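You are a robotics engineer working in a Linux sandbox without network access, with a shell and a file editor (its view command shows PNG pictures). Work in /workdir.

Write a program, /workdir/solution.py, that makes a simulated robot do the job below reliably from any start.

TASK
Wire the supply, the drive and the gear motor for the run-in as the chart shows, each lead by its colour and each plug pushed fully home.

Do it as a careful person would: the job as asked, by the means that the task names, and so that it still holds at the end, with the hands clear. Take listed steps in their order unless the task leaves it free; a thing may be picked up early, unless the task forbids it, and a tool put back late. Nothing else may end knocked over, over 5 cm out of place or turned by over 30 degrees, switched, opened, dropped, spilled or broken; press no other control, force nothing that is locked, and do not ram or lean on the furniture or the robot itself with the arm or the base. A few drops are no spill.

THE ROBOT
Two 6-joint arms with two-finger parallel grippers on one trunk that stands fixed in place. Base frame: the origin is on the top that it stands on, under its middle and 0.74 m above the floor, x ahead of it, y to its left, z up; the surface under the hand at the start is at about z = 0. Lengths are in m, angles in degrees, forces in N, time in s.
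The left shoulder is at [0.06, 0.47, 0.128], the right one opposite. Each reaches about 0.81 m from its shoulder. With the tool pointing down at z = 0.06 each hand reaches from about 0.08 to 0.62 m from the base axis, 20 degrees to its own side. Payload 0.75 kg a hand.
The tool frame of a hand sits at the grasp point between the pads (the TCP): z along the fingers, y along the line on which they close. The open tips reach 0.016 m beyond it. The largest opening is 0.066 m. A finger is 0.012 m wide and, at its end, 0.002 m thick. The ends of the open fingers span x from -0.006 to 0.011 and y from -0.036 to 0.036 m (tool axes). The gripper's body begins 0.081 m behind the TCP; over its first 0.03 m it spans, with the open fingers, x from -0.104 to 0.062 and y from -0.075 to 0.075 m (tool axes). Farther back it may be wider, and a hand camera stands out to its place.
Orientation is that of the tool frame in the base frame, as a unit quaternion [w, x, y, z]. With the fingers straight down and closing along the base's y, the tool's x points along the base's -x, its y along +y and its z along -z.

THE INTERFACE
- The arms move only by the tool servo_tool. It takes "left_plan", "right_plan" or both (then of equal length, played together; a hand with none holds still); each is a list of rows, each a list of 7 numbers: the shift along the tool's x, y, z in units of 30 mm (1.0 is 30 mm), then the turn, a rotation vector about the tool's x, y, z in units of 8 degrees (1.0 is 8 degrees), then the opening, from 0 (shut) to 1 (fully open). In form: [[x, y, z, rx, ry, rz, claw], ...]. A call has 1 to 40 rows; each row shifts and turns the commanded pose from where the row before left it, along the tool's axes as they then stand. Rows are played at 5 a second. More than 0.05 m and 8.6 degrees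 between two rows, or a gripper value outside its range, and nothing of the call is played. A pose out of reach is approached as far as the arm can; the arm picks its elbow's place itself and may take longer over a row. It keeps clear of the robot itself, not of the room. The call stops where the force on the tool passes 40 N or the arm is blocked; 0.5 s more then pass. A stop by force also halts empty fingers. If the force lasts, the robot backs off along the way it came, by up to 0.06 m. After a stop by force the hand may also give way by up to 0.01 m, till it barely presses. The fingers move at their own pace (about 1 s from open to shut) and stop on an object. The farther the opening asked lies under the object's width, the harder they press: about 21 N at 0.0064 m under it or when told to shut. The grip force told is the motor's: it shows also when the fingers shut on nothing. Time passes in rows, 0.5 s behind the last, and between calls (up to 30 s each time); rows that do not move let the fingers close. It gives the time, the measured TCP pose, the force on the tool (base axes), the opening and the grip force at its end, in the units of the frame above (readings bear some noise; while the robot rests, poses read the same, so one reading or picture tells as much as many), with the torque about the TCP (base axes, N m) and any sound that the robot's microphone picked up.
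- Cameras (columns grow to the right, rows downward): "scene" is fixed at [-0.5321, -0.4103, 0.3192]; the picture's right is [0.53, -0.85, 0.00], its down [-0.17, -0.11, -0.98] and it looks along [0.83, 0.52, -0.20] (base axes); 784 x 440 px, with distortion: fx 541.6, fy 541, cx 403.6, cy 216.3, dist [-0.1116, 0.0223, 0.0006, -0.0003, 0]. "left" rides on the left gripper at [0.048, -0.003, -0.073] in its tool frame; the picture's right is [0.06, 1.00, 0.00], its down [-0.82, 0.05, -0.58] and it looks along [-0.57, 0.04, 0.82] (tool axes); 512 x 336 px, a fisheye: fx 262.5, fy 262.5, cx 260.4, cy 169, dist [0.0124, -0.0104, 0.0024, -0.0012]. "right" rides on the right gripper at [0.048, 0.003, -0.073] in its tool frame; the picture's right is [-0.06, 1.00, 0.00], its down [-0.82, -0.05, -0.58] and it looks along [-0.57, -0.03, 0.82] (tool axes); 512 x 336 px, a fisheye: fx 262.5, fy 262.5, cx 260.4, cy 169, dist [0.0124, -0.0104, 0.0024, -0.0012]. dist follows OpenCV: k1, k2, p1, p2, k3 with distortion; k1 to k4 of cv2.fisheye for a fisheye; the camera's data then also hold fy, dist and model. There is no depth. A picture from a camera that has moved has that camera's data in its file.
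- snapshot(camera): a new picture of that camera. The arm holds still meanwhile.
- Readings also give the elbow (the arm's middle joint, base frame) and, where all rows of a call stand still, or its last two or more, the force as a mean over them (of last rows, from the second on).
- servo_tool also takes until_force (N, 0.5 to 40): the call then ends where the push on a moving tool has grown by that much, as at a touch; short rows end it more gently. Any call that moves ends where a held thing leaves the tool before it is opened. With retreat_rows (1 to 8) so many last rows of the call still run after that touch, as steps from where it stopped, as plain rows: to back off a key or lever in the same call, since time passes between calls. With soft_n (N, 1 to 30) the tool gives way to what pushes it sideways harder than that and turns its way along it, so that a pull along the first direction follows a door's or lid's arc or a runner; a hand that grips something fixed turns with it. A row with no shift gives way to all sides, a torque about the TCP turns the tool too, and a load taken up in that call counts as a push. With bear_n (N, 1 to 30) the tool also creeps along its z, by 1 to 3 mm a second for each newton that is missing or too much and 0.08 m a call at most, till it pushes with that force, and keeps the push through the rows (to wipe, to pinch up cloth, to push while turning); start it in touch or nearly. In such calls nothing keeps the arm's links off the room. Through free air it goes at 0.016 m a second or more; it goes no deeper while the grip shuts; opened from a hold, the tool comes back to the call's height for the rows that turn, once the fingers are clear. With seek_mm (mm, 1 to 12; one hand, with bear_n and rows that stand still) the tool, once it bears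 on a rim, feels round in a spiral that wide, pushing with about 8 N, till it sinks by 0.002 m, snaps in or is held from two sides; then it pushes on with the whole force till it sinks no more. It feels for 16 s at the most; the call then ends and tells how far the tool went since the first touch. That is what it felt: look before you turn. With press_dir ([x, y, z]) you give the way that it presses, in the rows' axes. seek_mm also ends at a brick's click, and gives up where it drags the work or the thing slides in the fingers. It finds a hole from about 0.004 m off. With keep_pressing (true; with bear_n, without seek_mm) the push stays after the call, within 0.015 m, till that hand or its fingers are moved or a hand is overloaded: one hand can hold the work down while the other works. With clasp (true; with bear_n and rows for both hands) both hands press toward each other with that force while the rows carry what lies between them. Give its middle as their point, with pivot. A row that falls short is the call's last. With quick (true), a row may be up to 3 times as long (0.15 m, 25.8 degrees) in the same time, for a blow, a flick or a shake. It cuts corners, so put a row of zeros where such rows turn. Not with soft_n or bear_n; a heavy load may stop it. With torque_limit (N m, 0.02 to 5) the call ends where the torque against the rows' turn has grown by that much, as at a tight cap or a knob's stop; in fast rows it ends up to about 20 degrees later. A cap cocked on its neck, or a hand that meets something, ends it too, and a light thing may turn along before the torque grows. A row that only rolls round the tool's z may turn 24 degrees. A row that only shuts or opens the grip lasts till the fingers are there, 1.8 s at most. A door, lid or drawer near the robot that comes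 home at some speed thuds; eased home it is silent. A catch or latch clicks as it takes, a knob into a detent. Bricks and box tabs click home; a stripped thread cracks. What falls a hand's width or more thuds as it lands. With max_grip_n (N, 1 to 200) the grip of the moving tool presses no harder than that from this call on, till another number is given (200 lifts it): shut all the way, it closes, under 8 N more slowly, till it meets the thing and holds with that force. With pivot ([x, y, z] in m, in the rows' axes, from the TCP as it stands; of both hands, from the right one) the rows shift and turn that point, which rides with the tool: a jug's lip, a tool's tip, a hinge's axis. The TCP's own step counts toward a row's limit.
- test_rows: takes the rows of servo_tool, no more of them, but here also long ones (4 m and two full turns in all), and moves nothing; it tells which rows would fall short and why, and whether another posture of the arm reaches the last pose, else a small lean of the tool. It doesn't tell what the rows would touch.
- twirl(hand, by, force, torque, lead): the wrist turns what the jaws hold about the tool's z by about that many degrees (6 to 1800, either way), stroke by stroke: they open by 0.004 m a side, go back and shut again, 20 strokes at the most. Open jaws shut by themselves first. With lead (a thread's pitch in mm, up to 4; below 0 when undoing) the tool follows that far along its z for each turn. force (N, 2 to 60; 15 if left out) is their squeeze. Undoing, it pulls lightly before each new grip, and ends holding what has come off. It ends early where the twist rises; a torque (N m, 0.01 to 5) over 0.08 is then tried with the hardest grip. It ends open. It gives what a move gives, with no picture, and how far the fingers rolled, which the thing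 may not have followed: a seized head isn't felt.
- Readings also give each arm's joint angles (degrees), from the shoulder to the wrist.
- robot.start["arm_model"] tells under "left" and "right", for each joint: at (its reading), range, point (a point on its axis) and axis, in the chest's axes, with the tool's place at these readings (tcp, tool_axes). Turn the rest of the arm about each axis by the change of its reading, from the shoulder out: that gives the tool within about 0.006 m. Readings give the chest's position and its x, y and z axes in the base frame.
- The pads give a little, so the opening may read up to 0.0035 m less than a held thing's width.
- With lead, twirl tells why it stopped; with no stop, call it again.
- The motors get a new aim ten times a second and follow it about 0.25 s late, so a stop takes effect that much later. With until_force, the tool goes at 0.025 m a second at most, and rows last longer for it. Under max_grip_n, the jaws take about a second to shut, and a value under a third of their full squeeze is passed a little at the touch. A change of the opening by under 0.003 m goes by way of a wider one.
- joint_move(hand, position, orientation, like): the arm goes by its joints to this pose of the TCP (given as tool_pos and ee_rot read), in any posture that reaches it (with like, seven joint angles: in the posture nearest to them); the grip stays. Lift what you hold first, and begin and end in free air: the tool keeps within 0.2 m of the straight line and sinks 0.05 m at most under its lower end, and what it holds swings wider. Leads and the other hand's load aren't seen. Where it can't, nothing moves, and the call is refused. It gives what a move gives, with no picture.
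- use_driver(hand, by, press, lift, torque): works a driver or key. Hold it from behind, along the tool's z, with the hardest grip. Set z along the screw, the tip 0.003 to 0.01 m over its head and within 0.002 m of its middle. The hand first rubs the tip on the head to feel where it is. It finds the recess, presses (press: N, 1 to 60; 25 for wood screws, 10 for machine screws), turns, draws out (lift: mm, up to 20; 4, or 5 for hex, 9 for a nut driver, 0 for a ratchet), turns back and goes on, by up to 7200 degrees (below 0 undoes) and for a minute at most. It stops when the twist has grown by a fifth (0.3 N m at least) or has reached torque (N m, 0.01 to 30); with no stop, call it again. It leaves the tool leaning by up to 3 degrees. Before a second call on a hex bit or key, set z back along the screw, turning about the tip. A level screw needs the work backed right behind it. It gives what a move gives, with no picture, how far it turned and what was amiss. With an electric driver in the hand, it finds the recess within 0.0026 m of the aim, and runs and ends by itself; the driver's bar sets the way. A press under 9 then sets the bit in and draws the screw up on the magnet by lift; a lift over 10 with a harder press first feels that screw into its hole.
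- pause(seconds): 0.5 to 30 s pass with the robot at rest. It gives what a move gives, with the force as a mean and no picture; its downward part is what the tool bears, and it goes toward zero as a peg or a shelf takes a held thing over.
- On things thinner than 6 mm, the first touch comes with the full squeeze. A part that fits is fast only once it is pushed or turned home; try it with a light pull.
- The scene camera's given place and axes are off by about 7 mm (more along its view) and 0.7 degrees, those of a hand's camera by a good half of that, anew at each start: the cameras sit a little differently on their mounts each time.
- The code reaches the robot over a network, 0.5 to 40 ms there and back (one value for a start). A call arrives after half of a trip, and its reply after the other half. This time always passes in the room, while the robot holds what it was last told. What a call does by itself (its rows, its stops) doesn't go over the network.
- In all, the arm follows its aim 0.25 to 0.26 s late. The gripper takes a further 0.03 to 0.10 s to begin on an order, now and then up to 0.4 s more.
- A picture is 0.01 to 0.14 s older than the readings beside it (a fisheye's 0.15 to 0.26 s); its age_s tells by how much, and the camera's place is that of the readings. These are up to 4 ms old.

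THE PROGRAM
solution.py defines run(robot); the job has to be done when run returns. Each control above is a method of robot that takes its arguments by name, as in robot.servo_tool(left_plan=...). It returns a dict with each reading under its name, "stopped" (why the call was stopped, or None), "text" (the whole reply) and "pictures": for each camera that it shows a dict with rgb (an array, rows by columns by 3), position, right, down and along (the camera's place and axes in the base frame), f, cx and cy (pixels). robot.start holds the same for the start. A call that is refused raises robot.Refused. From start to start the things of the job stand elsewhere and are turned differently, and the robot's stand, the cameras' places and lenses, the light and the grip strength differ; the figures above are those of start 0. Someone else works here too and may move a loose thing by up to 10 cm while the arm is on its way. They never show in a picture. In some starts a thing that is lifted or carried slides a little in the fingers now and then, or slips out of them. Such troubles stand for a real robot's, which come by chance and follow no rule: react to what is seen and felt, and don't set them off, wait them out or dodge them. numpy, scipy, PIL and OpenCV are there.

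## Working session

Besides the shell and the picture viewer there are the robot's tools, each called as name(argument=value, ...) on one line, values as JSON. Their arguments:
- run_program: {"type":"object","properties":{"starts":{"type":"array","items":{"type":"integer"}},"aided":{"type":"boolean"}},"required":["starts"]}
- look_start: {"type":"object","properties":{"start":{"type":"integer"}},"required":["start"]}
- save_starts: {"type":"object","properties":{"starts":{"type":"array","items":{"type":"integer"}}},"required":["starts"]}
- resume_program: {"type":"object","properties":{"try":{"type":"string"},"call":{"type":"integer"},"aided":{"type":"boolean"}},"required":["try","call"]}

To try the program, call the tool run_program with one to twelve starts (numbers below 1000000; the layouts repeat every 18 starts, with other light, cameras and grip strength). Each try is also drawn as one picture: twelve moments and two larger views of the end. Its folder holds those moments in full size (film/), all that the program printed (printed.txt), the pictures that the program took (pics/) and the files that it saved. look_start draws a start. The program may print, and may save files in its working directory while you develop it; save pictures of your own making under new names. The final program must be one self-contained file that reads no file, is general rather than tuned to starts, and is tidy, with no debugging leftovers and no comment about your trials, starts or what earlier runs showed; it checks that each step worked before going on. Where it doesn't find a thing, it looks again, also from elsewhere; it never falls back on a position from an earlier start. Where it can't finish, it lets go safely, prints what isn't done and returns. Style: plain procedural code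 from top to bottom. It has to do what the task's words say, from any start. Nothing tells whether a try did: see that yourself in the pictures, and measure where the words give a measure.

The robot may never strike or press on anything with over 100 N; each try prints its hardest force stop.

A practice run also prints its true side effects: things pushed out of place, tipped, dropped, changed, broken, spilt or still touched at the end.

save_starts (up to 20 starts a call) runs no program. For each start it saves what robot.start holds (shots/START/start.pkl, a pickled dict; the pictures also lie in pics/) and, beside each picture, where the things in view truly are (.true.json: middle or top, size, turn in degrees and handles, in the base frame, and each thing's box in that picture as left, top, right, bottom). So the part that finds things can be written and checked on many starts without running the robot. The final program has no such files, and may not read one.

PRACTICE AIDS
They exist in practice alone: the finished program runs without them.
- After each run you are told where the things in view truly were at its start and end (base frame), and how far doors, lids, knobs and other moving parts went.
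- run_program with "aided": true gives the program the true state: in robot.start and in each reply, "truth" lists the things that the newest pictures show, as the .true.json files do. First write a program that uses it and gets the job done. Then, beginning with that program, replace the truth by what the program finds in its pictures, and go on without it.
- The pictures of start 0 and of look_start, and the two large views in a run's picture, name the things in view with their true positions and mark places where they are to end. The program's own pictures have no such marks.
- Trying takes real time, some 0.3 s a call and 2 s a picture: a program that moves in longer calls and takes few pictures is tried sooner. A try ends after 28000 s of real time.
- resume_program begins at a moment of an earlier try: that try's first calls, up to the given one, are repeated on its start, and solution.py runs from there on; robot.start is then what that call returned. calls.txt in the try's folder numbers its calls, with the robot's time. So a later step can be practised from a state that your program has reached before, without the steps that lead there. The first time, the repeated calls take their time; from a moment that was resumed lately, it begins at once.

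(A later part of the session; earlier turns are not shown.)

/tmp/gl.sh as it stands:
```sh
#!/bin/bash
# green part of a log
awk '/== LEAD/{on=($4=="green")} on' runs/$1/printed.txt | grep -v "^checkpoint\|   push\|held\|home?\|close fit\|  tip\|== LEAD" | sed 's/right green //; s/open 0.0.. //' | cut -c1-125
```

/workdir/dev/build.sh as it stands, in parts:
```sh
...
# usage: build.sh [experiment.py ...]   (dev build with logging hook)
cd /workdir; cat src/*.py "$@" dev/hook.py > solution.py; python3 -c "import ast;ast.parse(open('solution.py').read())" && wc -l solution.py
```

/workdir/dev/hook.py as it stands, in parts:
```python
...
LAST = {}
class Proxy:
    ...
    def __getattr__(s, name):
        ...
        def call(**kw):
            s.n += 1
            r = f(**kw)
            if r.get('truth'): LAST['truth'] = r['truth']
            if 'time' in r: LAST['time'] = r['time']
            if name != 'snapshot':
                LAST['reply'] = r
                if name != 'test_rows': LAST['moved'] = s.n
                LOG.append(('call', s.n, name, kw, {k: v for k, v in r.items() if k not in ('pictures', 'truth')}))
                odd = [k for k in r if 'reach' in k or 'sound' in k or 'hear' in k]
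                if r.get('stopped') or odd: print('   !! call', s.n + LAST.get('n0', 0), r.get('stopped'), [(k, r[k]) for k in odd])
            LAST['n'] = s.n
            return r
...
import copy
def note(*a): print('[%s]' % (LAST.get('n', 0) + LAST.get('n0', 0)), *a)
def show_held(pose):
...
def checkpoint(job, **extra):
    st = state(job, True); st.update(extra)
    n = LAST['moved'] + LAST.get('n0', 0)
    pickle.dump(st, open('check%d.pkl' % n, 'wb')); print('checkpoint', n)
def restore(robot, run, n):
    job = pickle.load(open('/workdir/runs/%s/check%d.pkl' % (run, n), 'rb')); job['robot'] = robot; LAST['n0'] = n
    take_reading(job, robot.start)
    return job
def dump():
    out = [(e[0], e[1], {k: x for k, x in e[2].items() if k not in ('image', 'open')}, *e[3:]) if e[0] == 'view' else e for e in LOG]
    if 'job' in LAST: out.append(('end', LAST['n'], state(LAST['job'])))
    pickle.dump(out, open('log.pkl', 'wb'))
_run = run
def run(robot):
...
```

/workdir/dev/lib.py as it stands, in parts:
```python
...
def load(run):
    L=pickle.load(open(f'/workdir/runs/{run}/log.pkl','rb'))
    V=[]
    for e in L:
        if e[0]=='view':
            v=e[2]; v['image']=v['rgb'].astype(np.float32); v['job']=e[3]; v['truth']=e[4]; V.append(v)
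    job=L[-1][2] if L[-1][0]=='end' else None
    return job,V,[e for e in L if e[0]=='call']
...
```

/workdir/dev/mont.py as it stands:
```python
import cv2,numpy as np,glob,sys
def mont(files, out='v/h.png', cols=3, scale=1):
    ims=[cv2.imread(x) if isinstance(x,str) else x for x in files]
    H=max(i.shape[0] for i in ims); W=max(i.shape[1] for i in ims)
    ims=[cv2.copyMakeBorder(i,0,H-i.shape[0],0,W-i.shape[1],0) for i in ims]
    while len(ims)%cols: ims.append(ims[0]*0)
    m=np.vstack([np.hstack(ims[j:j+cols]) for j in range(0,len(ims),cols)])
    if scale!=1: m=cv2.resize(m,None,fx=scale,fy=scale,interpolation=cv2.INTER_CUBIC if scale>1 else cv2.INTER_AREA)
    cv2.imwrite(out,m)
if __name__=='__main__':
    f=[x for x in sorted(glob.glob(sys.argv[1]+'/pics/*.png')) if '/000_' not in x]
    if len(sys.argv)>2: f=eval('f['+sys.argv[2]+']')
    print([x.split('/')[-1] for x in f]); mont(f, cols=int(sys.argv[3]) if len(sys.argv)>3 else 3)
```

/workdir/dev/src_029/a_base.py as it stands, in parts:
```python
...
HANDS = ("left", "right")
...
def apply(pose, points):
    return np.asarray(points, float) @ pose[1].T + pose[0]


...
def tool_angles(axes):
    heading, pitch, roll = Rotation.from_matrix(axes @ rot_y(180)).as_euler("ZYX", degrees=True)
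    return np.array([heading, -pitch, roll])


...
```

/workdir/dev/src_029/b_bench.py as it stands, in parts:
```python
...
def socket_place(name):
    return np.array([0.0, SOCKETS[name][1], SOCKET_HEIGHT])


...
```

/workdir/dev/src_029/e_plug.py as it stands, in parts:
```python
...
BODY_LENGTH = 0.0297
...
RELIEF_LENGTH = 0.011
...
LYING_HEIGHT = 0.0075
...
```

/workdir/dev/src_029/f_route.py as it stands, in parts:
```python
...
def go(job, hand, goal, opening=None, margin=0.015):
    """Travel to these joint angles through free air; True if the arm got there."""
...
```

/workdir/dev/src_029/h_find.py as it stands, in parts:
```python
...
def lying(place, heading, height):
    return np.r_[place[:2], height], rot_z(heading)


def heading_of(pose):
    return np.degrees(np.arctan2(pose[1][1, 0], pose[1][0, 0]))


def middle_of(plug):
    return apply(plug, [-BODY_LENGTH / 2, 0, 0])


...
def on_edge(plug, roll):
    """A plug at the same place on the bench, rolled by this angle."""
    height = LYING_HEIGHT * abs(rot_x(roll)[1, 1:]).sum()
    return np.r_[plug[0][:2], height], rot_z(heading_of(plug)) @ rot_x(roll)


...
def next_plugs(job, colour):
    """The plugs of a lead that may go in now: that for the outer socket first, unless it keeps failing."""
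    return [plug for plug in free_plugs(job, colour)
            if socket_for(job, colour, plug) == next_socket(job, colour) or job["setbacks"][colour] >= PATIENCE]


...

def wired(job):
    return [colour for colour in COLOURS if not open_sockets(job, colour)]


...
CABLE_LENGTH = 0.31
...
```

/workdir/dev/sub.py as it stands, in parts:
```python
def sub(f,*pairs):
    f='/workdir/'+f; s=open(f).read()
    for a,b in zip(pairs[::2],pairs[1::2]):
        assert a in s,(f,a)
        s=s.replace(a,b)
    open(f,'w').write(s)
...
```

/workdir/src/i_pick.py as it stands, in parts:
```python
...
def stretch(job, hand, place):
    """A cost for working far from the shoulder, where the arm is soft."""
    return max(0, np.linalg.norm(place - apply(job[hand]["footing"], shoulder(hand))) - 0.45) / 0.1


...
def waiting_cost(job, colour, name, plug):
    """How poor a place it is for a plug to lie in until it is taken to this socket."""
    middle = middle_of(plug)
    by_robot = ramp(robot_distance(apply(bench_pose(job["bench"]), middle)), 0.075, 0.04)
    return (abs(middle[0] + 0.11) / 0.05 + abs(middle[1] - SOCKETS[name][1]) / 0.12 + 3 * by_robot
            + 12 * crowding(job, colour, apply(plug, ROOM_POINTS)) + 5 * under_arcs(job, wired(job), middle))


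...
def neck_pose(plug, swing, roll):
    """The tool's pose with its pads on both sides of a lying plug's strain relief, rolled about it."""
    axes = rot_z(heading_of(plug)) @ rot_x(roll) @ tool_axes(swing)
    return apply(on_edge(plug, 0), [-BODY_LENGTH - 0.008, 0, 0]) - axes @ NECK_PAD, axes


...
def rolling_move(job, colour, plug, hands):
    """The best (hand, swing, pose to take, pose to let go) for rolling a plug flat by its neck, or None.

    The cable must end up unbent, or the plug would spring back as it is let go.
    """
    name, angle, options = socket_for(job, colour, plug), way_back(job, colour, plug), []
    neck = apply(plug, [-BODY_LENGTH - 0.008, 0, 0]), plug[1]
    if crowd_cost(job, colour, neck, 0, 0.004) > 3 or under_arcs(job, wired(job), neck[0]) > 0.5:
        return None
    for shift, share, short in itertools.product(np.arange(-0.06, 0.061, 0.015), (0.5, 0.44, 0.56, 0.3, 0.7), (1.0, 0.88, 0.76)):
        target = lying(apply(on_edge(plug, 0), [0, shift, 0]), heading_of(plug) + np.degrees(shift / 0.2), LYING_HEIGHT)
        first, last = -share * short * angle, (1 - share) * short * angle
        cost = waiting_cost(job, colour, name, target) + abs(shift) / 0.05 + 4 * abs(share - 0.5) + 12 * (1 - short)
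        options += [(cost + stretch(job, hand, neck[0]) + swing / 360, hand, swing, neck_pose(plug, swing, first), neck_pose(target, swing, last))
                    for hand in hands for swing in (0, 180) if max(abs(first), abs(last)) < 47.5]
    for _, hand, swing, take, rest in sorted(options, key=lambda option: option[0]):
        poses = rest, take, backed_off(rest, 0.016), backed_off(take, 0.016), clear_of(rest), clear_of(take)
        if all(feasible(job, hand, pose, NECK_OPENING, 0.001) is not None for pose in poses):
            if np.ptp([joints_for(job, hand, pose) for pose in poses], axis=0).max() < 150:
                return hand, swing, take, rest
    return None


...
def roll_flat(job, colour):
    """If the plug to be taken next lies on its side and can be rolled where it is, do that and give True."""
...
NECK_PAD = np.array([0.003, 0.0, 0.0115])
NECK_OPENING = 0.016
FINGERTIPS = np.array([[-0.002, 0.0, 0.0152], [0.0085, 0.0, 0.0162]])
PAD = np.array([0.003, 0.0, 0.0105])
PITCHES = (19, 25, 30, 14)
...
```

```bash
cd /workdir; for s in 10 12 17 13 14; do echo "## $s"; /tmp/gl.sh 029_start$s | grep -v "shut\|snap\|lay down\|survey"; done
```

```text
## 10
[213] GRIP right orange None cable [-0.03  -0.244] 90 s/p/r 0 0 -20 cost 3.0
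[223] GRIP right orange None cable [-0.03  -0.224] 90 s/p/r 0 0 -20 cost 3.2
[235] GRIP motor ENCODER body [-0.174 -0.118] -91 s/p/r 16 25 -5 cost 1.8
[243] pull [-0.1723 -0.1174] to [-0.07  -0.309  0.265] -78 end [-0.1705  0.2394] -> [-0.1209 -0.0777] 103
[265] GRIP ENCODER body [-0.135 -0.089] 109 s/p/r 0 19 0 cost 0.0
[267] not there [([-0.134, -0.089], 109, -90, 0.91)]
[270] ROLL right [-0.134 -0.089] 109 -90 [109.  -0. -47.] [-0.133 -0.109  0.017] [113.  -0.  37.]
[274] neck 0.0065 [-2.42 -1.54  7.71]
[282] now [([-0.16, -0.089], 94, -90, 0.91)]
[285] ROLL right [-0.16  -0.089] 93 -90 [ 93.   0. -42.] [-0.151 -0.109  0.016] [93.  0. 42.]
[289] neck 0.0068 [-3.63 -0.12  7.4 ]
[297] now [([-0.175, -0.087], 85, -90, 0.91)]
[300] ROLL right [-0.174 -0.087] 84 -90 [84.  0. 42.] [-0.184 -0.106  0.016] [ 84.  -0. -42.]
[304] neck 0.0065 [ 3.61 -0.07  8.4 ]
[312] now [([-0.161, -0.089], 82, -90, 0.99)]
[315] ROLL right [-0.161 -0.089] 81 -90 [ 81.  -0. -42.] [-0.157 -0.11   0.016] [81. -0. 42.]
[319] neck 0.0067 [-3.76 -0.31  8.99]
[327] now [([-0.178, -0.087], 79, -90, 0.95)]
[330] ROLL right [-0.178 -0.087] 78 -90 [ 78.  -0. -42.] [-0.175 -0.108  0.016] [78. -0. 42.]
[334] neck 0.0066 [-3.61  0.63  7.35]
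[342] now [([-0.194, -0.085], 79, -90, 0.94)]
[345] ROLL right [-0.194 -0.086] 79 -90 [79.  0. 42.] [-0.205 -0.104  0.016] [ 79.   0. -42.]
[349] neck 0.0061 [ 2.22 -0.26  6.51]
[357] now [([-0.183, -0.085], 81, -90, 0.96)]
[360] ROLL right [-0.184 -0.085] 80 -90 [ 80.  -0. -42.] [-0.179 -0.106  0.016] [80.  0. 42.]
[364] neck 0.0064 [-3.19  0.1   7.91]
[372] now [([-0.2, -0.082], 81, -90, 0.93)]
[375] ROLL right [-0.2   -0.082] 81 -90 [ 81.  -0. -42.] [-0.196 -0.103  0.016] [81.  0. 42.]
[379] neck 0.0065 [-3.08  0.29  7.37]
[387] now [([-0.202, -0.081], 84, 0, 0.9)]
[387] GRIP ENCODER body [-0.202 -0.081] 84 s/p/r 0 19 0 cost 0.0
## 12
[36] GRIP motor ENCODER body [-0.148 -0.219] -86 s/p/r 0 25 -5 cost 0.7
[44] pull [-0.1476 -0.2201] to [-0.07  -0.429  0.115] -78 end [-0.1798  0.1356] -> [-0.1419 -0.087 ] 102
[66] GRIP ENCODER body [-0.125 -0.099] 83 s/p/r 0 19 0 cost 0.0
[68] not there [([-0.124, -0.1], 83, -90, 1.0)]
[71] ROLL right [-0.124 -0.099] 84 -90 [ 84.   0. -47.] [-0.144 -0.116  0.017] [92. -0. 37.]
[75] neck 0.0069 [-3.9  -0.88  8.8 ]
[83] now [([-0.16, -0.097], 96, -39, 0.95)]
[86] ROLL right [-0.159 -0.097] 96 51 [96.  0. 26.] [-0.138 -0.113  0.018] [ 87.   0. -26.]
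[90] neck 0.0066 [ 5.13 -0.96 14.5 ]
[98] now [([-0.136, -0.093], 87, -90, 0.98)]
[101] ROLL right [-0.136 -0.093] 87 -90 [87.  0. 28.] [-0.144 -0.113  0.017] [ 87.  -0. -36.]
[105] neck 0.0067 [2.19 0.26 7.43]
[113] now [([-0.13, -0.091], 89, -90, 0.98)]
[116] ROLL right [-0.13 -0.09] 88 -90 [ 88.   0. -42.] [-0.148 -0.108  0.016] [97.  0. 42.]
[120] neck 0.0068 [-5.25 -1.33 11.25]
[128] now [([-0.16, -0.091], 101, 0, 0.94)]
[128] GRIP ENCODER body [-0.16  -0.091] 101 s/p/r 0 19 0 cost 0.0
## 17
[161] GRIP motor ENCODER body [-0.195 -0.283] -97 s/p/r 8 25 -11 cost 2.1
[170] pull [-0.1945 -0.2821] to [-0.07  -0.429  0.115] -78 end [-0.1697  0.0645] -> [-0.1476 -0.0883] 103
[192] GRIP ENCODER body [-0.122 -0.099] 85 s/p/r 0 19 0 cost 0.0
[194] not there [([-0.122, -0.099], 85, -90, 0.99)]
[197] ROLL right [-0.122 -0.099] 86 -90 [ 86.   0. -36.] [-0.13  -0.118  0.018] [91. -0. 28.]
[201] neck 0.0066 [-2.15 -0.85  5.98]
[209] now [([-0.138, -0.095], 88, -46, 0.95)]
[212] ROLL right [-0.138 -0.095] 88 44 [88.  0. 22.] [-0.143 -0.115  0.018] [ 88.   0. -22.]
[216] neck 0.0131 [-2.28 -1.07 10.4 ]
[221] now [([-0.139, -0.091], 91, -52, 0.95)]
[224] ROLL right [-0.139 -0.092] 91 -53 [ 91.   0. -27.] [-0.134 -0.111  0.018] [91.  0. 27.]
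[228] neck 0.0137 [ 0.94 -1.36  9.04]
[233] now [([-0.137, -0.091], 91, -16, 0.94)]
[233] GRIP ENCODER body [-0.137 -0.091] 91 s/p/r 0 19 0 cost 0.0
[235] not there [([-0.137, -0.092], 91, -90, 0.89)]
[237] GRIP ENCODER body [-0.137 -0.091] 91 s/p/r 0 30 -5 cost 1.7
## 13
[36] GRIP motor ENCODER body [-0.168 -0.127] -84 s/p/r 8 25 -5 cost 1.3
[44] pull [-0.167  -0.1257] to [-0.07  -0.409  0.14 ] -78 end [-0.2093  0.2275] -> [-0.1471 -0.0789] 104
[65] GRIP ENCODER body [-0.13  -0.095] 90 s/p/r 8 19 0 cost 3.8
[67] not there [([-0.13, -0.095], 90, -90, 0.97)]
[70] ROLL right [-0.13  -0.095] 89 -90 [ 89.   0. -42.] [-0.147 -0.113  0.016] [98.  0. 42.]
[74] neck 0.0062 [-3.6  -0.11  7.97]
[82] now [([-0.176, -0.098], 106, -90, 0.91)]
[85] ROLL right [-0.176 -0.098] 105 -90 [105.   0. -42.] [-0.163 -0.115  0.016] [105.   0.  42.]
[89] neck 0.0063 [-2.05 -1.23  6.96]
[97] now [([-0.181, -0.101], 103, 66, 0.95)]
[100] ROLL right [-0.181 -0.1  ] 102 69 [102.  -0.  34.] [-0.159 -0.114  0.017] [ 94.   0. -34.]
[104] neck 0.0069 [ 5.01  1.24 12.07]
[112] now [([-0.153, -0.095], 92, -90, 0.93)]
[115] ROLL right [-0.153 -0.096] 92 -90 [ 92.   0. -47.] [-0.145 -0.115  0.017] [92. -0. 37.]
[119] neck 0.0064 [-2.75  0.34  6.12]
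[127] now [([-0.173, -0.099], 102, -90, 0.87)]
[130] ROLL right [-0.172 -0.099] 101 -90 [101.  -0. -42.] [-0.161 -0.117  0.016] [101.  -0.  42.]
[134] neck 0.0069 [-2.22 -1.37  7.76]
[142] now [([-0.193, -0.107], 113, -90, 0.9)]
[145] ROLL right [-0.193 -0.107] 112 -90 [112.   0.  42.] [-0.158 -0.112  0.016] [ 99.   0. -42.]
[149] neck 0.0069 [3.51 1.23 8.05]
[157] now [([-0.142, -0.09], 92, -90, 0.95)]
[160] ROLL right [-0.142 -0.09 ] 92 -90 [ 92.   0. -42.] [-0.146 -0.109  0.016] [96.  0. 42.]
[164] neck 0.0069 [-2.64 -0.65  6.95]
[172] now [([-0.175, -0.095], 106, -90, 0.9)]
[175] ROLL right [-0.175 -0.095] 107 -90 [107.   0. -42.] [-0.15  -0.109  0.016] [102.  -0.  42.]
[179] neck 0.0066 [-1.92 -1.66  7.26]
[187] now [([-0.181, -0.096], 111, -90, 0.84)]
[253] ROLL right [-0.18  -0.096] 110 -90 [110.  -0.  42.] [-0.158 -0.107  0.016] [102.   0. -42.]
[257] neck 0.0069 [3.   1.58 6.19]
[265] now [([-0.142, -0.082], 98, -90, 1.0)]
[343] no grip for green
[404] GRIP ENCODER body [-0.142 -0.084] 95 s/p/r 0 19 0 cost 5.0
[406] not there [([-0.14, -0.085], 95, -90, 0.83)]
[406] GRIP None cable [-0.112 -0.238] 120 s/p/r 0 0 0 cost 7.3
   !! call 414 None [('heard', 'pop')]
Not done: the green lead is not plugged into ENCODER.
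Not done: the green lead is not plugged into motor ENCODER.
cpu 381 s, robot time 848.8, calls 451
## 14
[36] GRIP motor ENCODER body [-0.173 -0.199] -86 s/p/r 8 25 -5 cost 1.3
[44] pull [-0.171  -0.1976] to [-0.07  -0.429  0.14 ] -78 end [-0.2002  0.1558] -> [-0.1496 -0.0996] 104
[65] GRIP ENCODER body [-0.127 -0.115] 89 s/p/r 0 19 0 cost 0.0
[67] not there [([-0.126, -0.116], 87, -90, 1.0)]
[70] ROLL right [-0.126 -0.115] 87 -90 [ 87.  -0. -37.] [-0.12  -0.136  0.017] [87.  0. 37.]
[74] neck 0.0068 [-0.91 -1.44  6.05]
[82] now [([-0.141, -0.112], 86, -90, 0.86)]
[85] ROLL right [-0.14  -0.113] 84 -90 [ 84.   0. -33.] [-0.135 -0.133  0.016] [84.  0. 41.]
[89] neck 0.0069 [-3.23  1.32  8.45]
[97] now [([-0.159, -0.112], 95, -90, 0.92)]
[100] ROLL right [-0.158 -0.113] 93 -90 [93.  0. 47.] [-0.164 -0.133  0.017] [ 93.  -0. -37.]
[104] neck 0.0069 [-1.45 -2.81  8.41]
   !! call 110 None [('right hand out of reach, approached as far as the arm can', "row 1 (row 1: the arm would meet the robo
[113] now [([-0.149, -0.107], 96, -90, 0.99)]
[116] ROLL right [-0.149 -0.107] 95 -90 [ 95.   0. -33.] [-0.152 -0.126  0.016] [100.  -0.  41.]
[120] neck 0.0065 [-1.46  1.36  5.22]
[128] now [([-0.179, -0.112], 107, -90, 0.92)]
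[131] ROLL right [-0.178 -0.112] 107 -90 [107.   0. -42.] [-0.153 -0.125  0.016] [103.  -0.  42.]
[135] neck 0.0065 [-2.94 -1.21  7.34]
[143] now [([-0.183, -0.112], 111, -90, 0.87)]
[146] ROLL right [-0.183 -0.112] 110 -90 [110.   0.  42.] [-0.16  -0.124  0.016] [101.  -0. -42.]
[150] neck 0.0067 [3.14 2.06 7.58]
[158] now [([-0.142, -0.099], 94, -90, 0.98)]
[161] ROLL right [-0.142 -0.099] 94 -90 [ 94.   0. -28.] [-0.146 -0.119  0.017] [98. -0. 36.]
[165] neck 0.0061 [ 0.25 -1.56  5.74]
[173] now [([-0.17, -0.101], 108, -90, 0.93)]
[176] ROLL right [-0.169 -0.101] 108 -90 [108.  -0. -42.] [-0.144 -0.114  0.016] [104.   0.  42.]
[180] neck 0.0063 [-2.6  -0.47  7.11]
[188] now [([-0.173, -0.103], 109, -90, 0.88)]
[191] ROLL right [-0.172 -0.103] 108 -90 [108.   0.  42.] [-0.162 -0.12   0.016] [104.   0. -42.]
[195] neck 0.0069 [4.31 2.79 9.84]
[203] now [([-0.148, -0.094], 100, -90, 0.99)]
[233] ROLL right [-0.147 -0.094] 100 -90 [100.  -0. -28.] [-0.138 -0.112  0.017] [100.  -0.  36.]
[237] neck 0.0064 [-0.85  0.3   5.57]
   !! call 238 None [('right hand out of reach, approached as far as the arm can', "row 1 (row 1: the arm would meet the robo
   !! call 241 None [('right hand out of reach, approached as far as the arm can', "row 1 (row 1: the arm would meet the robo
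   !! call 243 None [('right hand out of reach, approached as far as the arm can', "row 1 (row 1: the arm would meet the robo
[246] now [([-0.148, -0.092], 103, -90, 0.9)]
[249] ROLL right [-0.147 -0.092] 103 -90 [103.   0. -28.] [-0.136 -0.11   0.017] [103.  -0.  36.]
[253] neck 0.0063 [-1.75 -1.1  10.61]
[261] now [([-0.161, -0.095], 107, -90, 0.93)]
[327] ROLL left [-0.162 -0.095] 106 -90 [-74.   0. -45.] [-0.113 -0.105  0.018] [-91.  -0.  19.]
[331] neck 0.0064 [-1.71  9.96  2.85]
[339] now [([-0.105, -0.081], 86, -90, 0.86)]
[474] ROLL right [-0.107 -0.079] 87 -90 [ 87.  -0. -33.] [-0.15  -0.093  0.016] [104.   0.  41.]
[478] neck 0.0068 [-1.06 -0.87  7.15]
[486] now [([-0.149, -0.078], 97, 0, 0.71)]
Not done: the green lead is not plugged into ENCODER.
cpu 124 s, robot time 956.5, calls 515
```

```bash
cd /workdir; ls runs/029_start14/ runs/029_start14/film | grep -v check | tr '\n' ' '; cat /tmp/v2.py; python3 - <<'EOF'
import sys; sys.path.insert(0,'/workdir/dev')
from lib import *
for s in (13,14):
    job,V,C=load(f'029_start{s}'); print([v['n'] for v in V if 40<v['n']<130])
EOF
```

```text
runs/029_start14/: calls.txt film film.png log.pkl pics printed.txt solution.py  runs/029_start14/film: 00_0s.png 01_31s.png 02_84s.png 03_126s.png 04_179s.png 05_225s.png 06_314s.png 07_389s.png 08_555s.png 09_684s.png 10_895s.png 11_957s.png import sys; sys.path.insert(0,'/workdir/dev')
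from lib import *
ims=[]
for spec in sys.argv[1:]:
    run,ns=spec.split(':'); job,V,C=load(run); ns=eval('[%s]'%ns)
    for n in ns:
        v=min(V,key=lambda v:abs(v['n']-n))
        ims.append(label(np.clip(v['rgb'][...,::-1]*1.25,0,255).astype(np.uint8).copy(),'%s %d %s'%(run[4:],v['n'],v['hand'])))
mont(ims,cols=3)
[48, 63, 65, 67, 69, 82, 84, 97, 99, 112, 114, 127, 129]
[48, 63, 65, 67, 69, 82, 84, 97, 99, 113, 115, 128]
```

```bash
cd /workdir; python3 /tmp/v2.py 029_start14:63,65,67,82,97 029_start13:65 && python3 - <<'EOF'
import cv2
a=cv2.imread('/workdir/v/h.png'); b=[cv2.imread(f'/workdir/runs/029_start14/film/{n}') for n in ('02_84s.png','03_126s.png')]
print(a.shape,b[0].shape)
import numpy as np
b=np.hstack(b); b=cv2.resize(b,(a.shape[1],b.shape[0]*a.shape[1]//b.shape[1]))
cv2.imwrite('/workdir/v/h.png',np.vstack([a,b]))
EOF
```

```text
(672, 1536, 3) (400, 640, 3)
```

View /workdir/v/h.png

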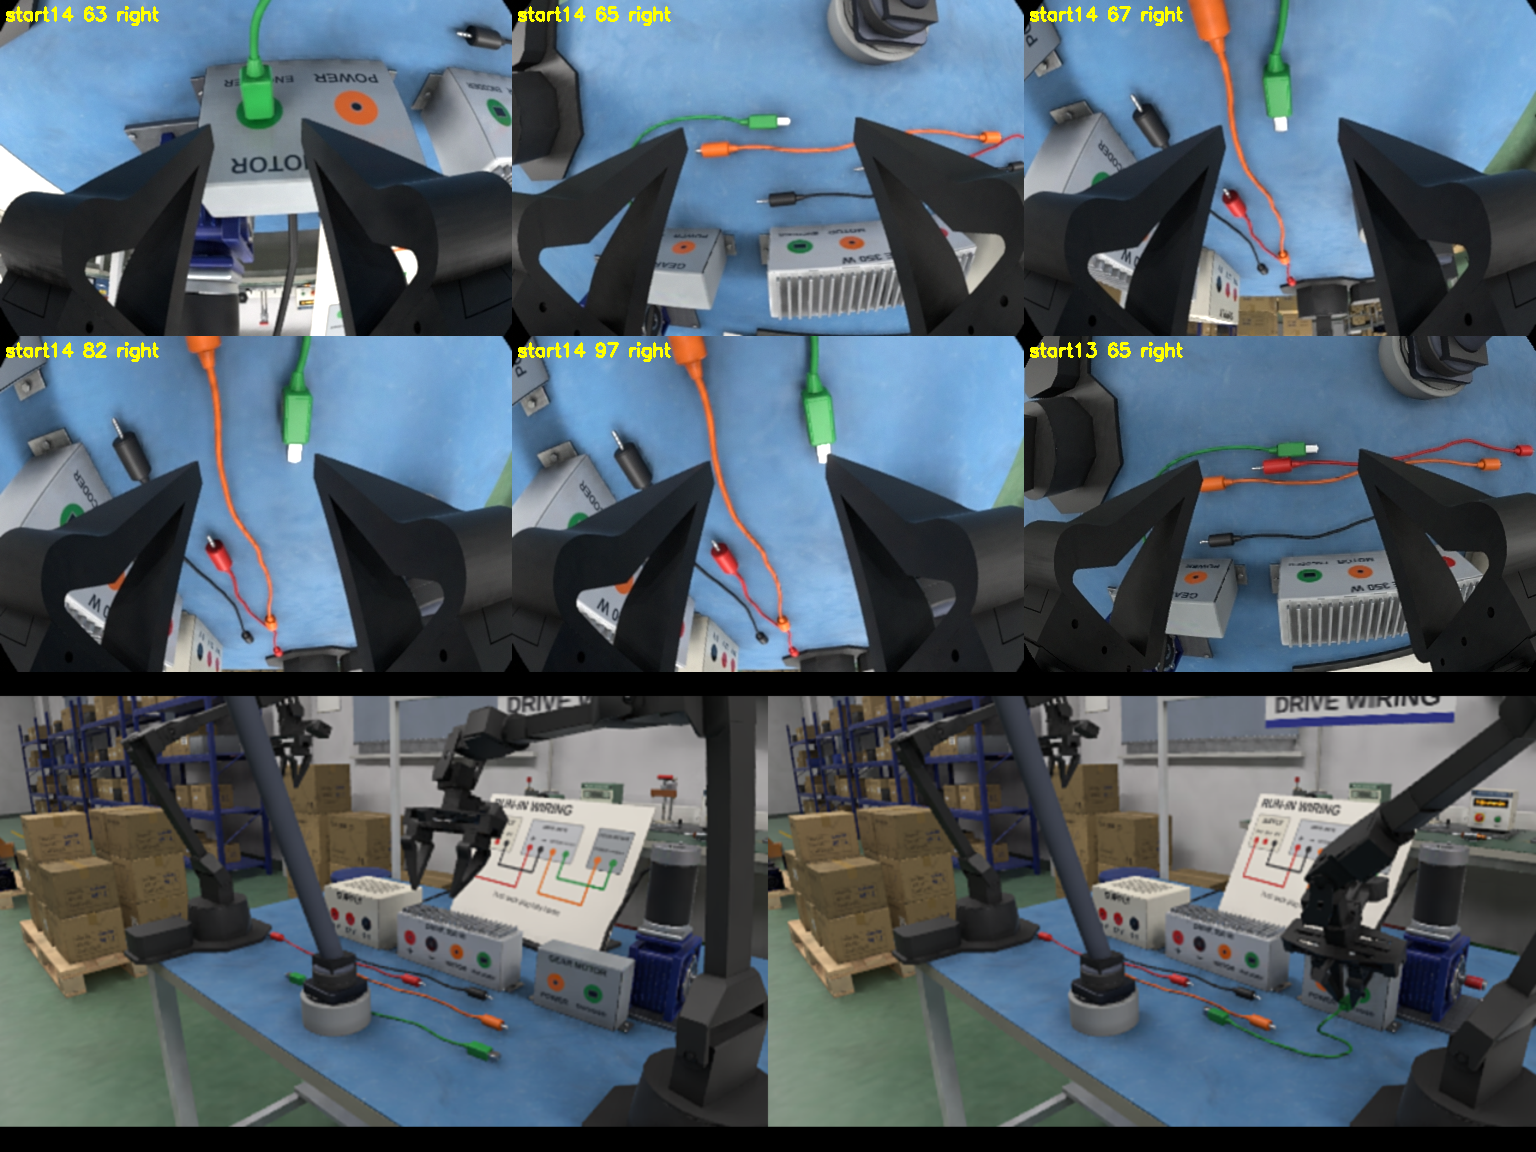

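```bash
cd /workdir; export OMP_NUM_THREADS=1; cat > /tmp/ed.py <<'EOF'
import sys; sys.path.insert(0,'/workdir/dev')
from sub import sub, put
sub('dev/hook.py',
 "def note(*a): print('[%s]' % (LAST.get('n', 0) + LAST.get('n0', 0)), *a)","NOTES = []\ndef say(*a): NOTES.append(' '.join(str(x) for x in a))\ndef note(*a): say('[%s]' % (LAST.get('n', 0) + LAST.get('n0', 0)), *a)",
 "print('   !! call'","say('   !! call'","print('checkpoint', n)","say('checkpoint', n)",
 "def dump():\n","def dump():\n    open('notes.txt', 'w').write('\\n'.join(NOTES) + '\\n')\n")
sub('src/h_find.py','''def wired(job):''','''def slack(name, plug):
    """By how much a lead is longer than the straight way from a socket to a plug at its other end."""
    back = [-BODY_LENGTH - RELIEF_LENGTH, 0, 0]
    return CABLE_LENGTH - np.linalg.norm(apply(plug, back) - socket_place(name) - back)


def wired(job):''')
sub('src/i_pick.py',
 '''    The cable must end up unbent, or the plug would spring back as it is let go.
''','''    The cable must end up drawn out and unbent: where it curls, it turns the plug back as that is let go.
''',
 '''    for shift, share, short in itertools.product(np.arange(-0.06, 0.061, 0.015), (0.5, 0.44, 0.56, 0.3, 0.7), (1.0, 0.88, 0.76)):
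        target = lying(apply(on_edge(plug, 0), [0, shift, 0]), heading_of(plug) + np.degrees(shift / 0.2), LYING_HEIGHT)
        first, last = -share * short * angle, (1 - share) * short * angle
        cost = waiting_cost(job, colour, name, target) + abs(shift) / 0.05 + 4 * abs(share - 0.5) + 12 * (1 - short)
        options += [(cost + stretch(job, hand, neck[0]) + swing / 360, hand, swing, neck_pose(plug, swing, first), neck_pose(target, swing, last))
                    for hand in hands for swing in (0, 180) if max(abs(first), abs(last)) < 47.5]
    for _, hand, swing, take, rest in sorted(options, key=lambda option: option[0]):
''','''    for ahead, aside in itertools.product(np.arange(0, 0.161, 0.02), np.arange(-0.06, 0.061, 0.015)):
        target = lying(apply(on_edge(plug, 0), [ahead, aside, 0]), heading_of(plug) + np.degrees(aside / 0.22), LYING_HEIGHT)
        spare = min([slack(other, target) for other in job["chart"][colour] if other in job["plugged"]], default=LEAST_SLACK)
        cost = waiting_cost(job, colour, name, target) + np.hypot(ahead, aside) / 0.08 + (spare - LEAST_SLACK) / 0.012
        for share, short, hand, swing in itertools.product((0.5, 0.44, 0.56, 0.3, 0.7), (1.0, 0.88, 0.76), hands, (0, 180)):
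            first, last = -share * short * angle, (1 - share) * short * angle
            if max(abs(first), abs(last)) < 47.5 and (spare >= LEAST_SLACK or ahead == 0):
                options.append((cost + 4 * abs(share - 0.5) + 8 * (1 - short) + stretch(job, hand, neck[0]) + swing / 360,
                                hand, swing, first, last, target))
    for _, hand, swing, first, last, target in sorted(options, key=lambda option: option[0]):
        take, rest = neck_pose(plug, swing, first), neck_pose(target, swing, last)
''','NECK_OPENING = 0.016\n','NECK_OPENING = 0.016\nLEAST_SLACK = 0.04\n')
EOF
python3 /tmp/ed.py; sed -i 's#runs/$1/printed.txt#$(ls runs/$1/notes.txt runs/$1/printed.txt 2>/dev/null | head -1)#' /tmp/gl.sh
cat > /tmp/t.py <<'EOF'
import sys; sys.path.insert(0,'/workdir/dev')
from lib import *
for run,n in (('029_start10',266),('029_start12',67),('029_start13',66),('029_start14',66),('029_start17',193)):
    job=pickle.load(open(f'runs/{run}/check{n}.pkl','rb')); job['rolls']=0
    p=next_plugs(job,'green')[0]
    t=time.time(); m=rolling_move(job,'green',p,HANDS)
    print(run,n,job['bench'].round(2),middle_of(p)[:2],round(heading_of(p)),round(slack('motor ENCODER',p),3), m and (m[0],m[1],tool_angles(m[2][1]).round(),m[3][0],tool_angles(m[3][1]).round()),'%.1f s'%(time.time()-t))
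EOF
timeout 500 python3 /tmp/t.py
cat > dev/x8.py <<'EOF'


def run(robot):
    job = restore(robot, "029_start14", 66)
    for _ in range(3):
        robot.snapshot(camera="scene")
        if not roll_flat(job, "green"):
            break
EOF
dev/build.sh dev/x8.py
```

```text
029_start10 266 [ 0.23 -0.06 -0.37] [-0.134 -0.089] 109 0.128 ('right', 0, array([109.,  -0., -42.]), array([-0.14 , -0.048,  0.016]), array([109.,  -0.,  42.])) 0.2 s
029_start12 67 [ 0.24 -0.06  0.33] [-0.124 -0.1  ] 83 0.138 ('right', 0, array([ 83.,  -0., -42.]), array([-0.164, -0.071,  0.016]), array([99., -0., 42.])) 0.1 s
029_start13 66 [ 0.23 -0.06 -0.14] [-0.13  -0.095] 90 0.132 ('right', 0, array([ 90.,  -0., -42.]), array([-0.148, -0.073,  0.016]), array([98.,  0., 42.])) 0.1 s
029_start14 66 [ 0.23 -0.01  0.03] [-0.126 -0.116] 87 0.151 ('right', 0, array([ 87.,  -0., -37.]), array([-0.165, -0.03 ,  0.015]), array([103.,   0.,  47.])) 0.2 s
029_start17 193 [ 0.24 -0.01 -0.04] [-0.122 -0.099] 85 0.139 ('right', 0, array([ 85.,   0., -32.]), array([-0.134, -0.017,  0.017]), array([93.,  0., 32.])) 0.6 s
1958 solution.py
```

resume_program(try="029_start14", call=66, aided=true)

```text
start 14: the program ran to its end; ended at 178 s after 17 calls; force stops 0; side effects: none; picture: runs/030_start14/film.png
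truly, at the start (base frame, m): red lead middle [0.146, 0.179, 0.003]; red plug middle [0.13, 0.358, 0.008], turned 5.0 degrees; red plug middle [0.163, 0.0, 0.008], turned -175.0 degrees; black lead middle [0.186, 0.069, 0.003]; black plug middle [0.174, 0.249, 0.008], turned 4.0 degrees; black plug middle [0.197, -0.111, 0.008], turned -176.0 degrees; orange lead middle [0.133, -0.001, 0.003]; orange plug middle [0.13, 0.177, 0.008], turned 1.0 degrees; orange plug middle [0.136, -0.179, 0.008], turned -179.0 degrees; green lead middle [0.049, -0.031, 0.003]; green plug middle [0.035, 0.148, 0.008], turned 5.0 degrees; green plug middle [0.063, -0.21, 0.008], turned -175.0 degrees; wiring chart middle [0.535, -0.019, 0.142], turned -103.0 degrees
truly, at the end (base frame, m): red lead middle [0.146, 0.179, 0.003]; red plug middle [0.13, 0.358, 0.008], turned 5.0 degrees; red plug middle [0.163, 0.0, 0.008], turned -175.0 degrees; black lead middle [0.186, 0.069, 0.003]; black plug middle [0.174, 0.249, 0.008], turned 4.0 degrees; black plug middle [0.197, -0.111, 0.008], turned -176.0 degrees; orange lead middle [0.133, -0.001, 0.003]; orange plug middle [0.13, 0.177, 0.008], turned 1.0 degrees; orange plug middle [0.136, -0.179, 0.008], turned -179.0 degrees; green lead middle [0.115, -0.182, 0.02]; green plug middle [0.051, -0.027, 0.008], turned 17.0 degrees; green plug middle [0.221, -0.278, 0.048], turned -91.0 degrees
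cpu 2 s, robot time 177.0, calls 17
```

```bash
cd /workdir; cat runs/030_start14/notes.txt; ls runs/030_start14/pics; cat > /tmp/sc.py <<'EOF'
import sys,glob,cv2; sys.path.insert(0,'/workdir/dev')
from mont import mont
ims=[]
for run in sys.argv[1:]:
    for f in sorted(glob.glob(f'/workdir/runs/{run}/pics/*scene*.png'))[-8:]:
        im=cv2.imread(f)[220:440,280:720]; im=cv2.resize(im,None,fx=1.2,fy=1.2,interpolation=cv2.INTER_CUBIC); cv2.putText(im,f.split('/')[-1][:4],(5,20),0,0.6,(0,255,255),2); ims.append(im)
mont(ims,cols=3)
EOF
python3 /tmp/sc.py 030_start14
```

```text
[70] ROLL right [-0.124 -0.114] 88 -90 [ 88.   0. -37.] [-0.163 -0.028  0.015] [103.   0.  47.]
[74] neck 0.0068 [-1.47 -1.66  6.88]
[82] now []
085_scene.json
085_scene.png
087_right.json
087_right.png
102_right.json
102_right.png
103_scene.json
103_scene.png
```

```bash
cd /workdir; python3 - <<'EOF'
import cv2,numpy as np
a=cv2.imread('v/h.png'); b=cv2.imread('runs/030_start14/pics/102_right.png'); b=cv2.resize(b,None,fx=a.shape[0]/b.shape[0]*1.5,fy=a.shape[0]/b.shape[0]*1.5)
H=b.shape[0]; a=cv2.copyMakeBorder(a,0,H-a.shape[0],0,0,0)
cv2.imwrite('v/h.png',np.hstack([a[:,:1060],b]))
EOF
```

```text
(no output)
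```

View /workdir/v/h.png

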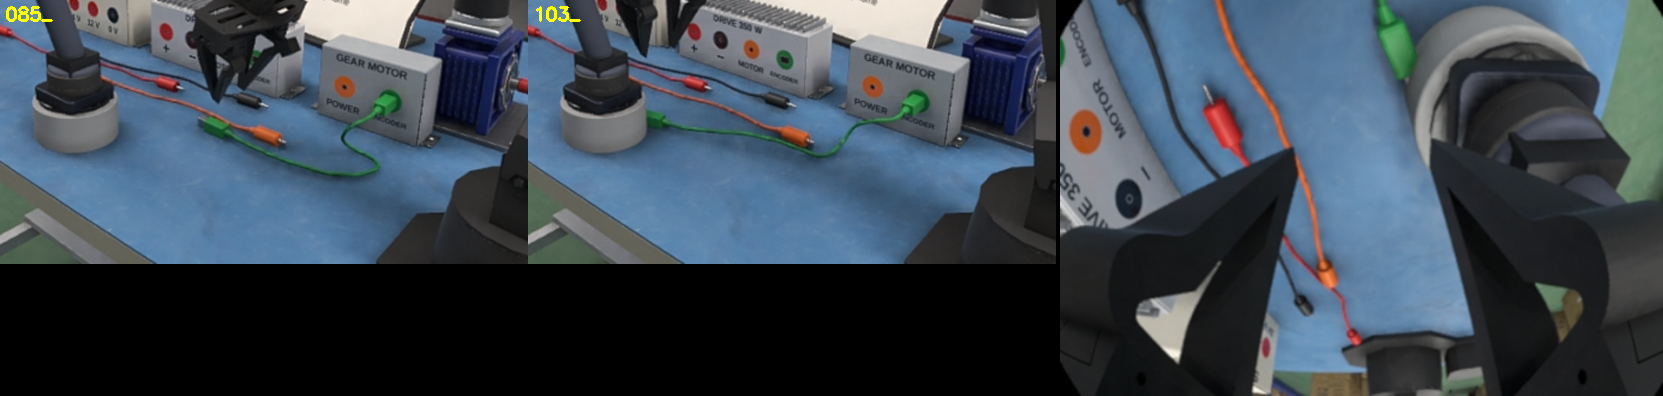

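```bash
cd /workdir; python3 - <<'EOF'
import sys; sys.path.insert(0,'/workdir/dev')
from lib import *
for run,ns in (('029_start14',(65,67,82,97,113,128,143,486)),('029_start12',(68,83,98,113,128)),('030_start14',range(99))):
    job,V,C=load(run)
    for v in V:
        if v['n'] in ns:
            for t in v['truth'] or []:
                if 'green plug' in t['name'] and t['centre'][2]<0.02: print(run,v['n'],{k:t[k] for k in t if k not in('name','box')})
EOF
```

```text
029_start14 65 {'centre': [0.108, -0.123, 0.008], 'size': [0.016, 0.015, 0.053], 'yaw': 96.0, 'tilt': 90, 'foot_top_z': [0.0, 0.016]}
029_start14 67 {'centre': [0.108, -0.123, 0.008], 'size': [0.016, 0.015, 0.053], 'yaw': 96.0, 'tilt': 90, 'foot_top_z': [0.0, 0.016]}
029_start14 82 {'centre': [0.094, -0.12, 0.008], 'size': [0.016, 0.015, 0.053], 'yaw': 137.0, 'tilt': 90, 'foot_top_z': [0.0, 0.016]}
029_start14 97 {'centre': [0.076, -0.12, 0.008], 'size': [0.016, 0.015, 0.053], 'yaw': 149.0, 'tilt': 90, 'foot_top_z': [0.0, 0.016]}
029_start14 113 {'centre': [0.085, -0.114, 0.008], 'size': [0.016, 0.015, 0.053], 'yaw': 145.0, 'tilt': 90, 'foot_top_z': [0.0, 0.016]}
029_start14 128 {'centre': [0.056, -0.12, 0.008], 'size': [0.016, 0.015, 0.053], 'yaw': 168.0, 'tilt': 90, 'foot_top_z': [0.0, 0.016]}
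029_start14 143 {'centre': [0.052, -0.12, 0.008], 'size': [0.016, 0.015, 0.053], 'yaw': 167.0, 'tilt': 90, 'foot_top_z': [0.0, 0.016]}
029_start14 486 {'centre': [0.085, -0.085, 0.008], 'size': [0.016, 0.015, 0.053], 'yaw': -172.0, 'tilt': 91, 'foot_top_z': [0.0, 0.016]}
029_start12 68 {'centre': [0.111, -0.157, 0.008], 'size': [0.016, 0.015, 0.053], 'yaw': 139.0, 'tilt': 90, 'foot_top_z': [0.0, 0.016]}
029_start12 83 {'centre': [0.075, -0.154, 0.011], 'size': [0.016, 0.015, 0.053], 'yaw': -174.0, 'tilt': 90, 'foot_top_z': [0.0, 0.022]}
029_start12 98 {'centre': [0.099, -0.151, 0.008], 'size': [0.016, 0.015, 0.053], 'yaw': 151.0, 'tilt': 90, 'foot_top_z': [0.0, 0.016]}
029_start12 113 {'centre': [0.105, -0.148, 0.008], 'size': [0.016, 0.015, 0.053], 'yaw': 150.0, 'tilt': 90, 'foot_top_z': [0.0, 0.016]}
029_start12 128 {'centre': [0.075, -0.149, 0.008], 'size': [0.016, 0.015, 0.053], 'yaw': -170.0, 'tilt': 90, 'foot_top_z': [0.0, 0.015]}
030_start14 3 {'centre': [0.11, -0.122, 0.008], 'size': [0.016, 0.015, 0.053], 'yaw': 127.0, 'tilt': 90, 'foot_top_z': [0.0, 0.016]}
030_start14 16 {'centre': [0.051, -0.027, 0.008], 'size': [0.016, 0.015, 0.053], 'yaw': 17.0, 'tilt': 90, 'foot_top_z': [0.0, 0.016]}
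```

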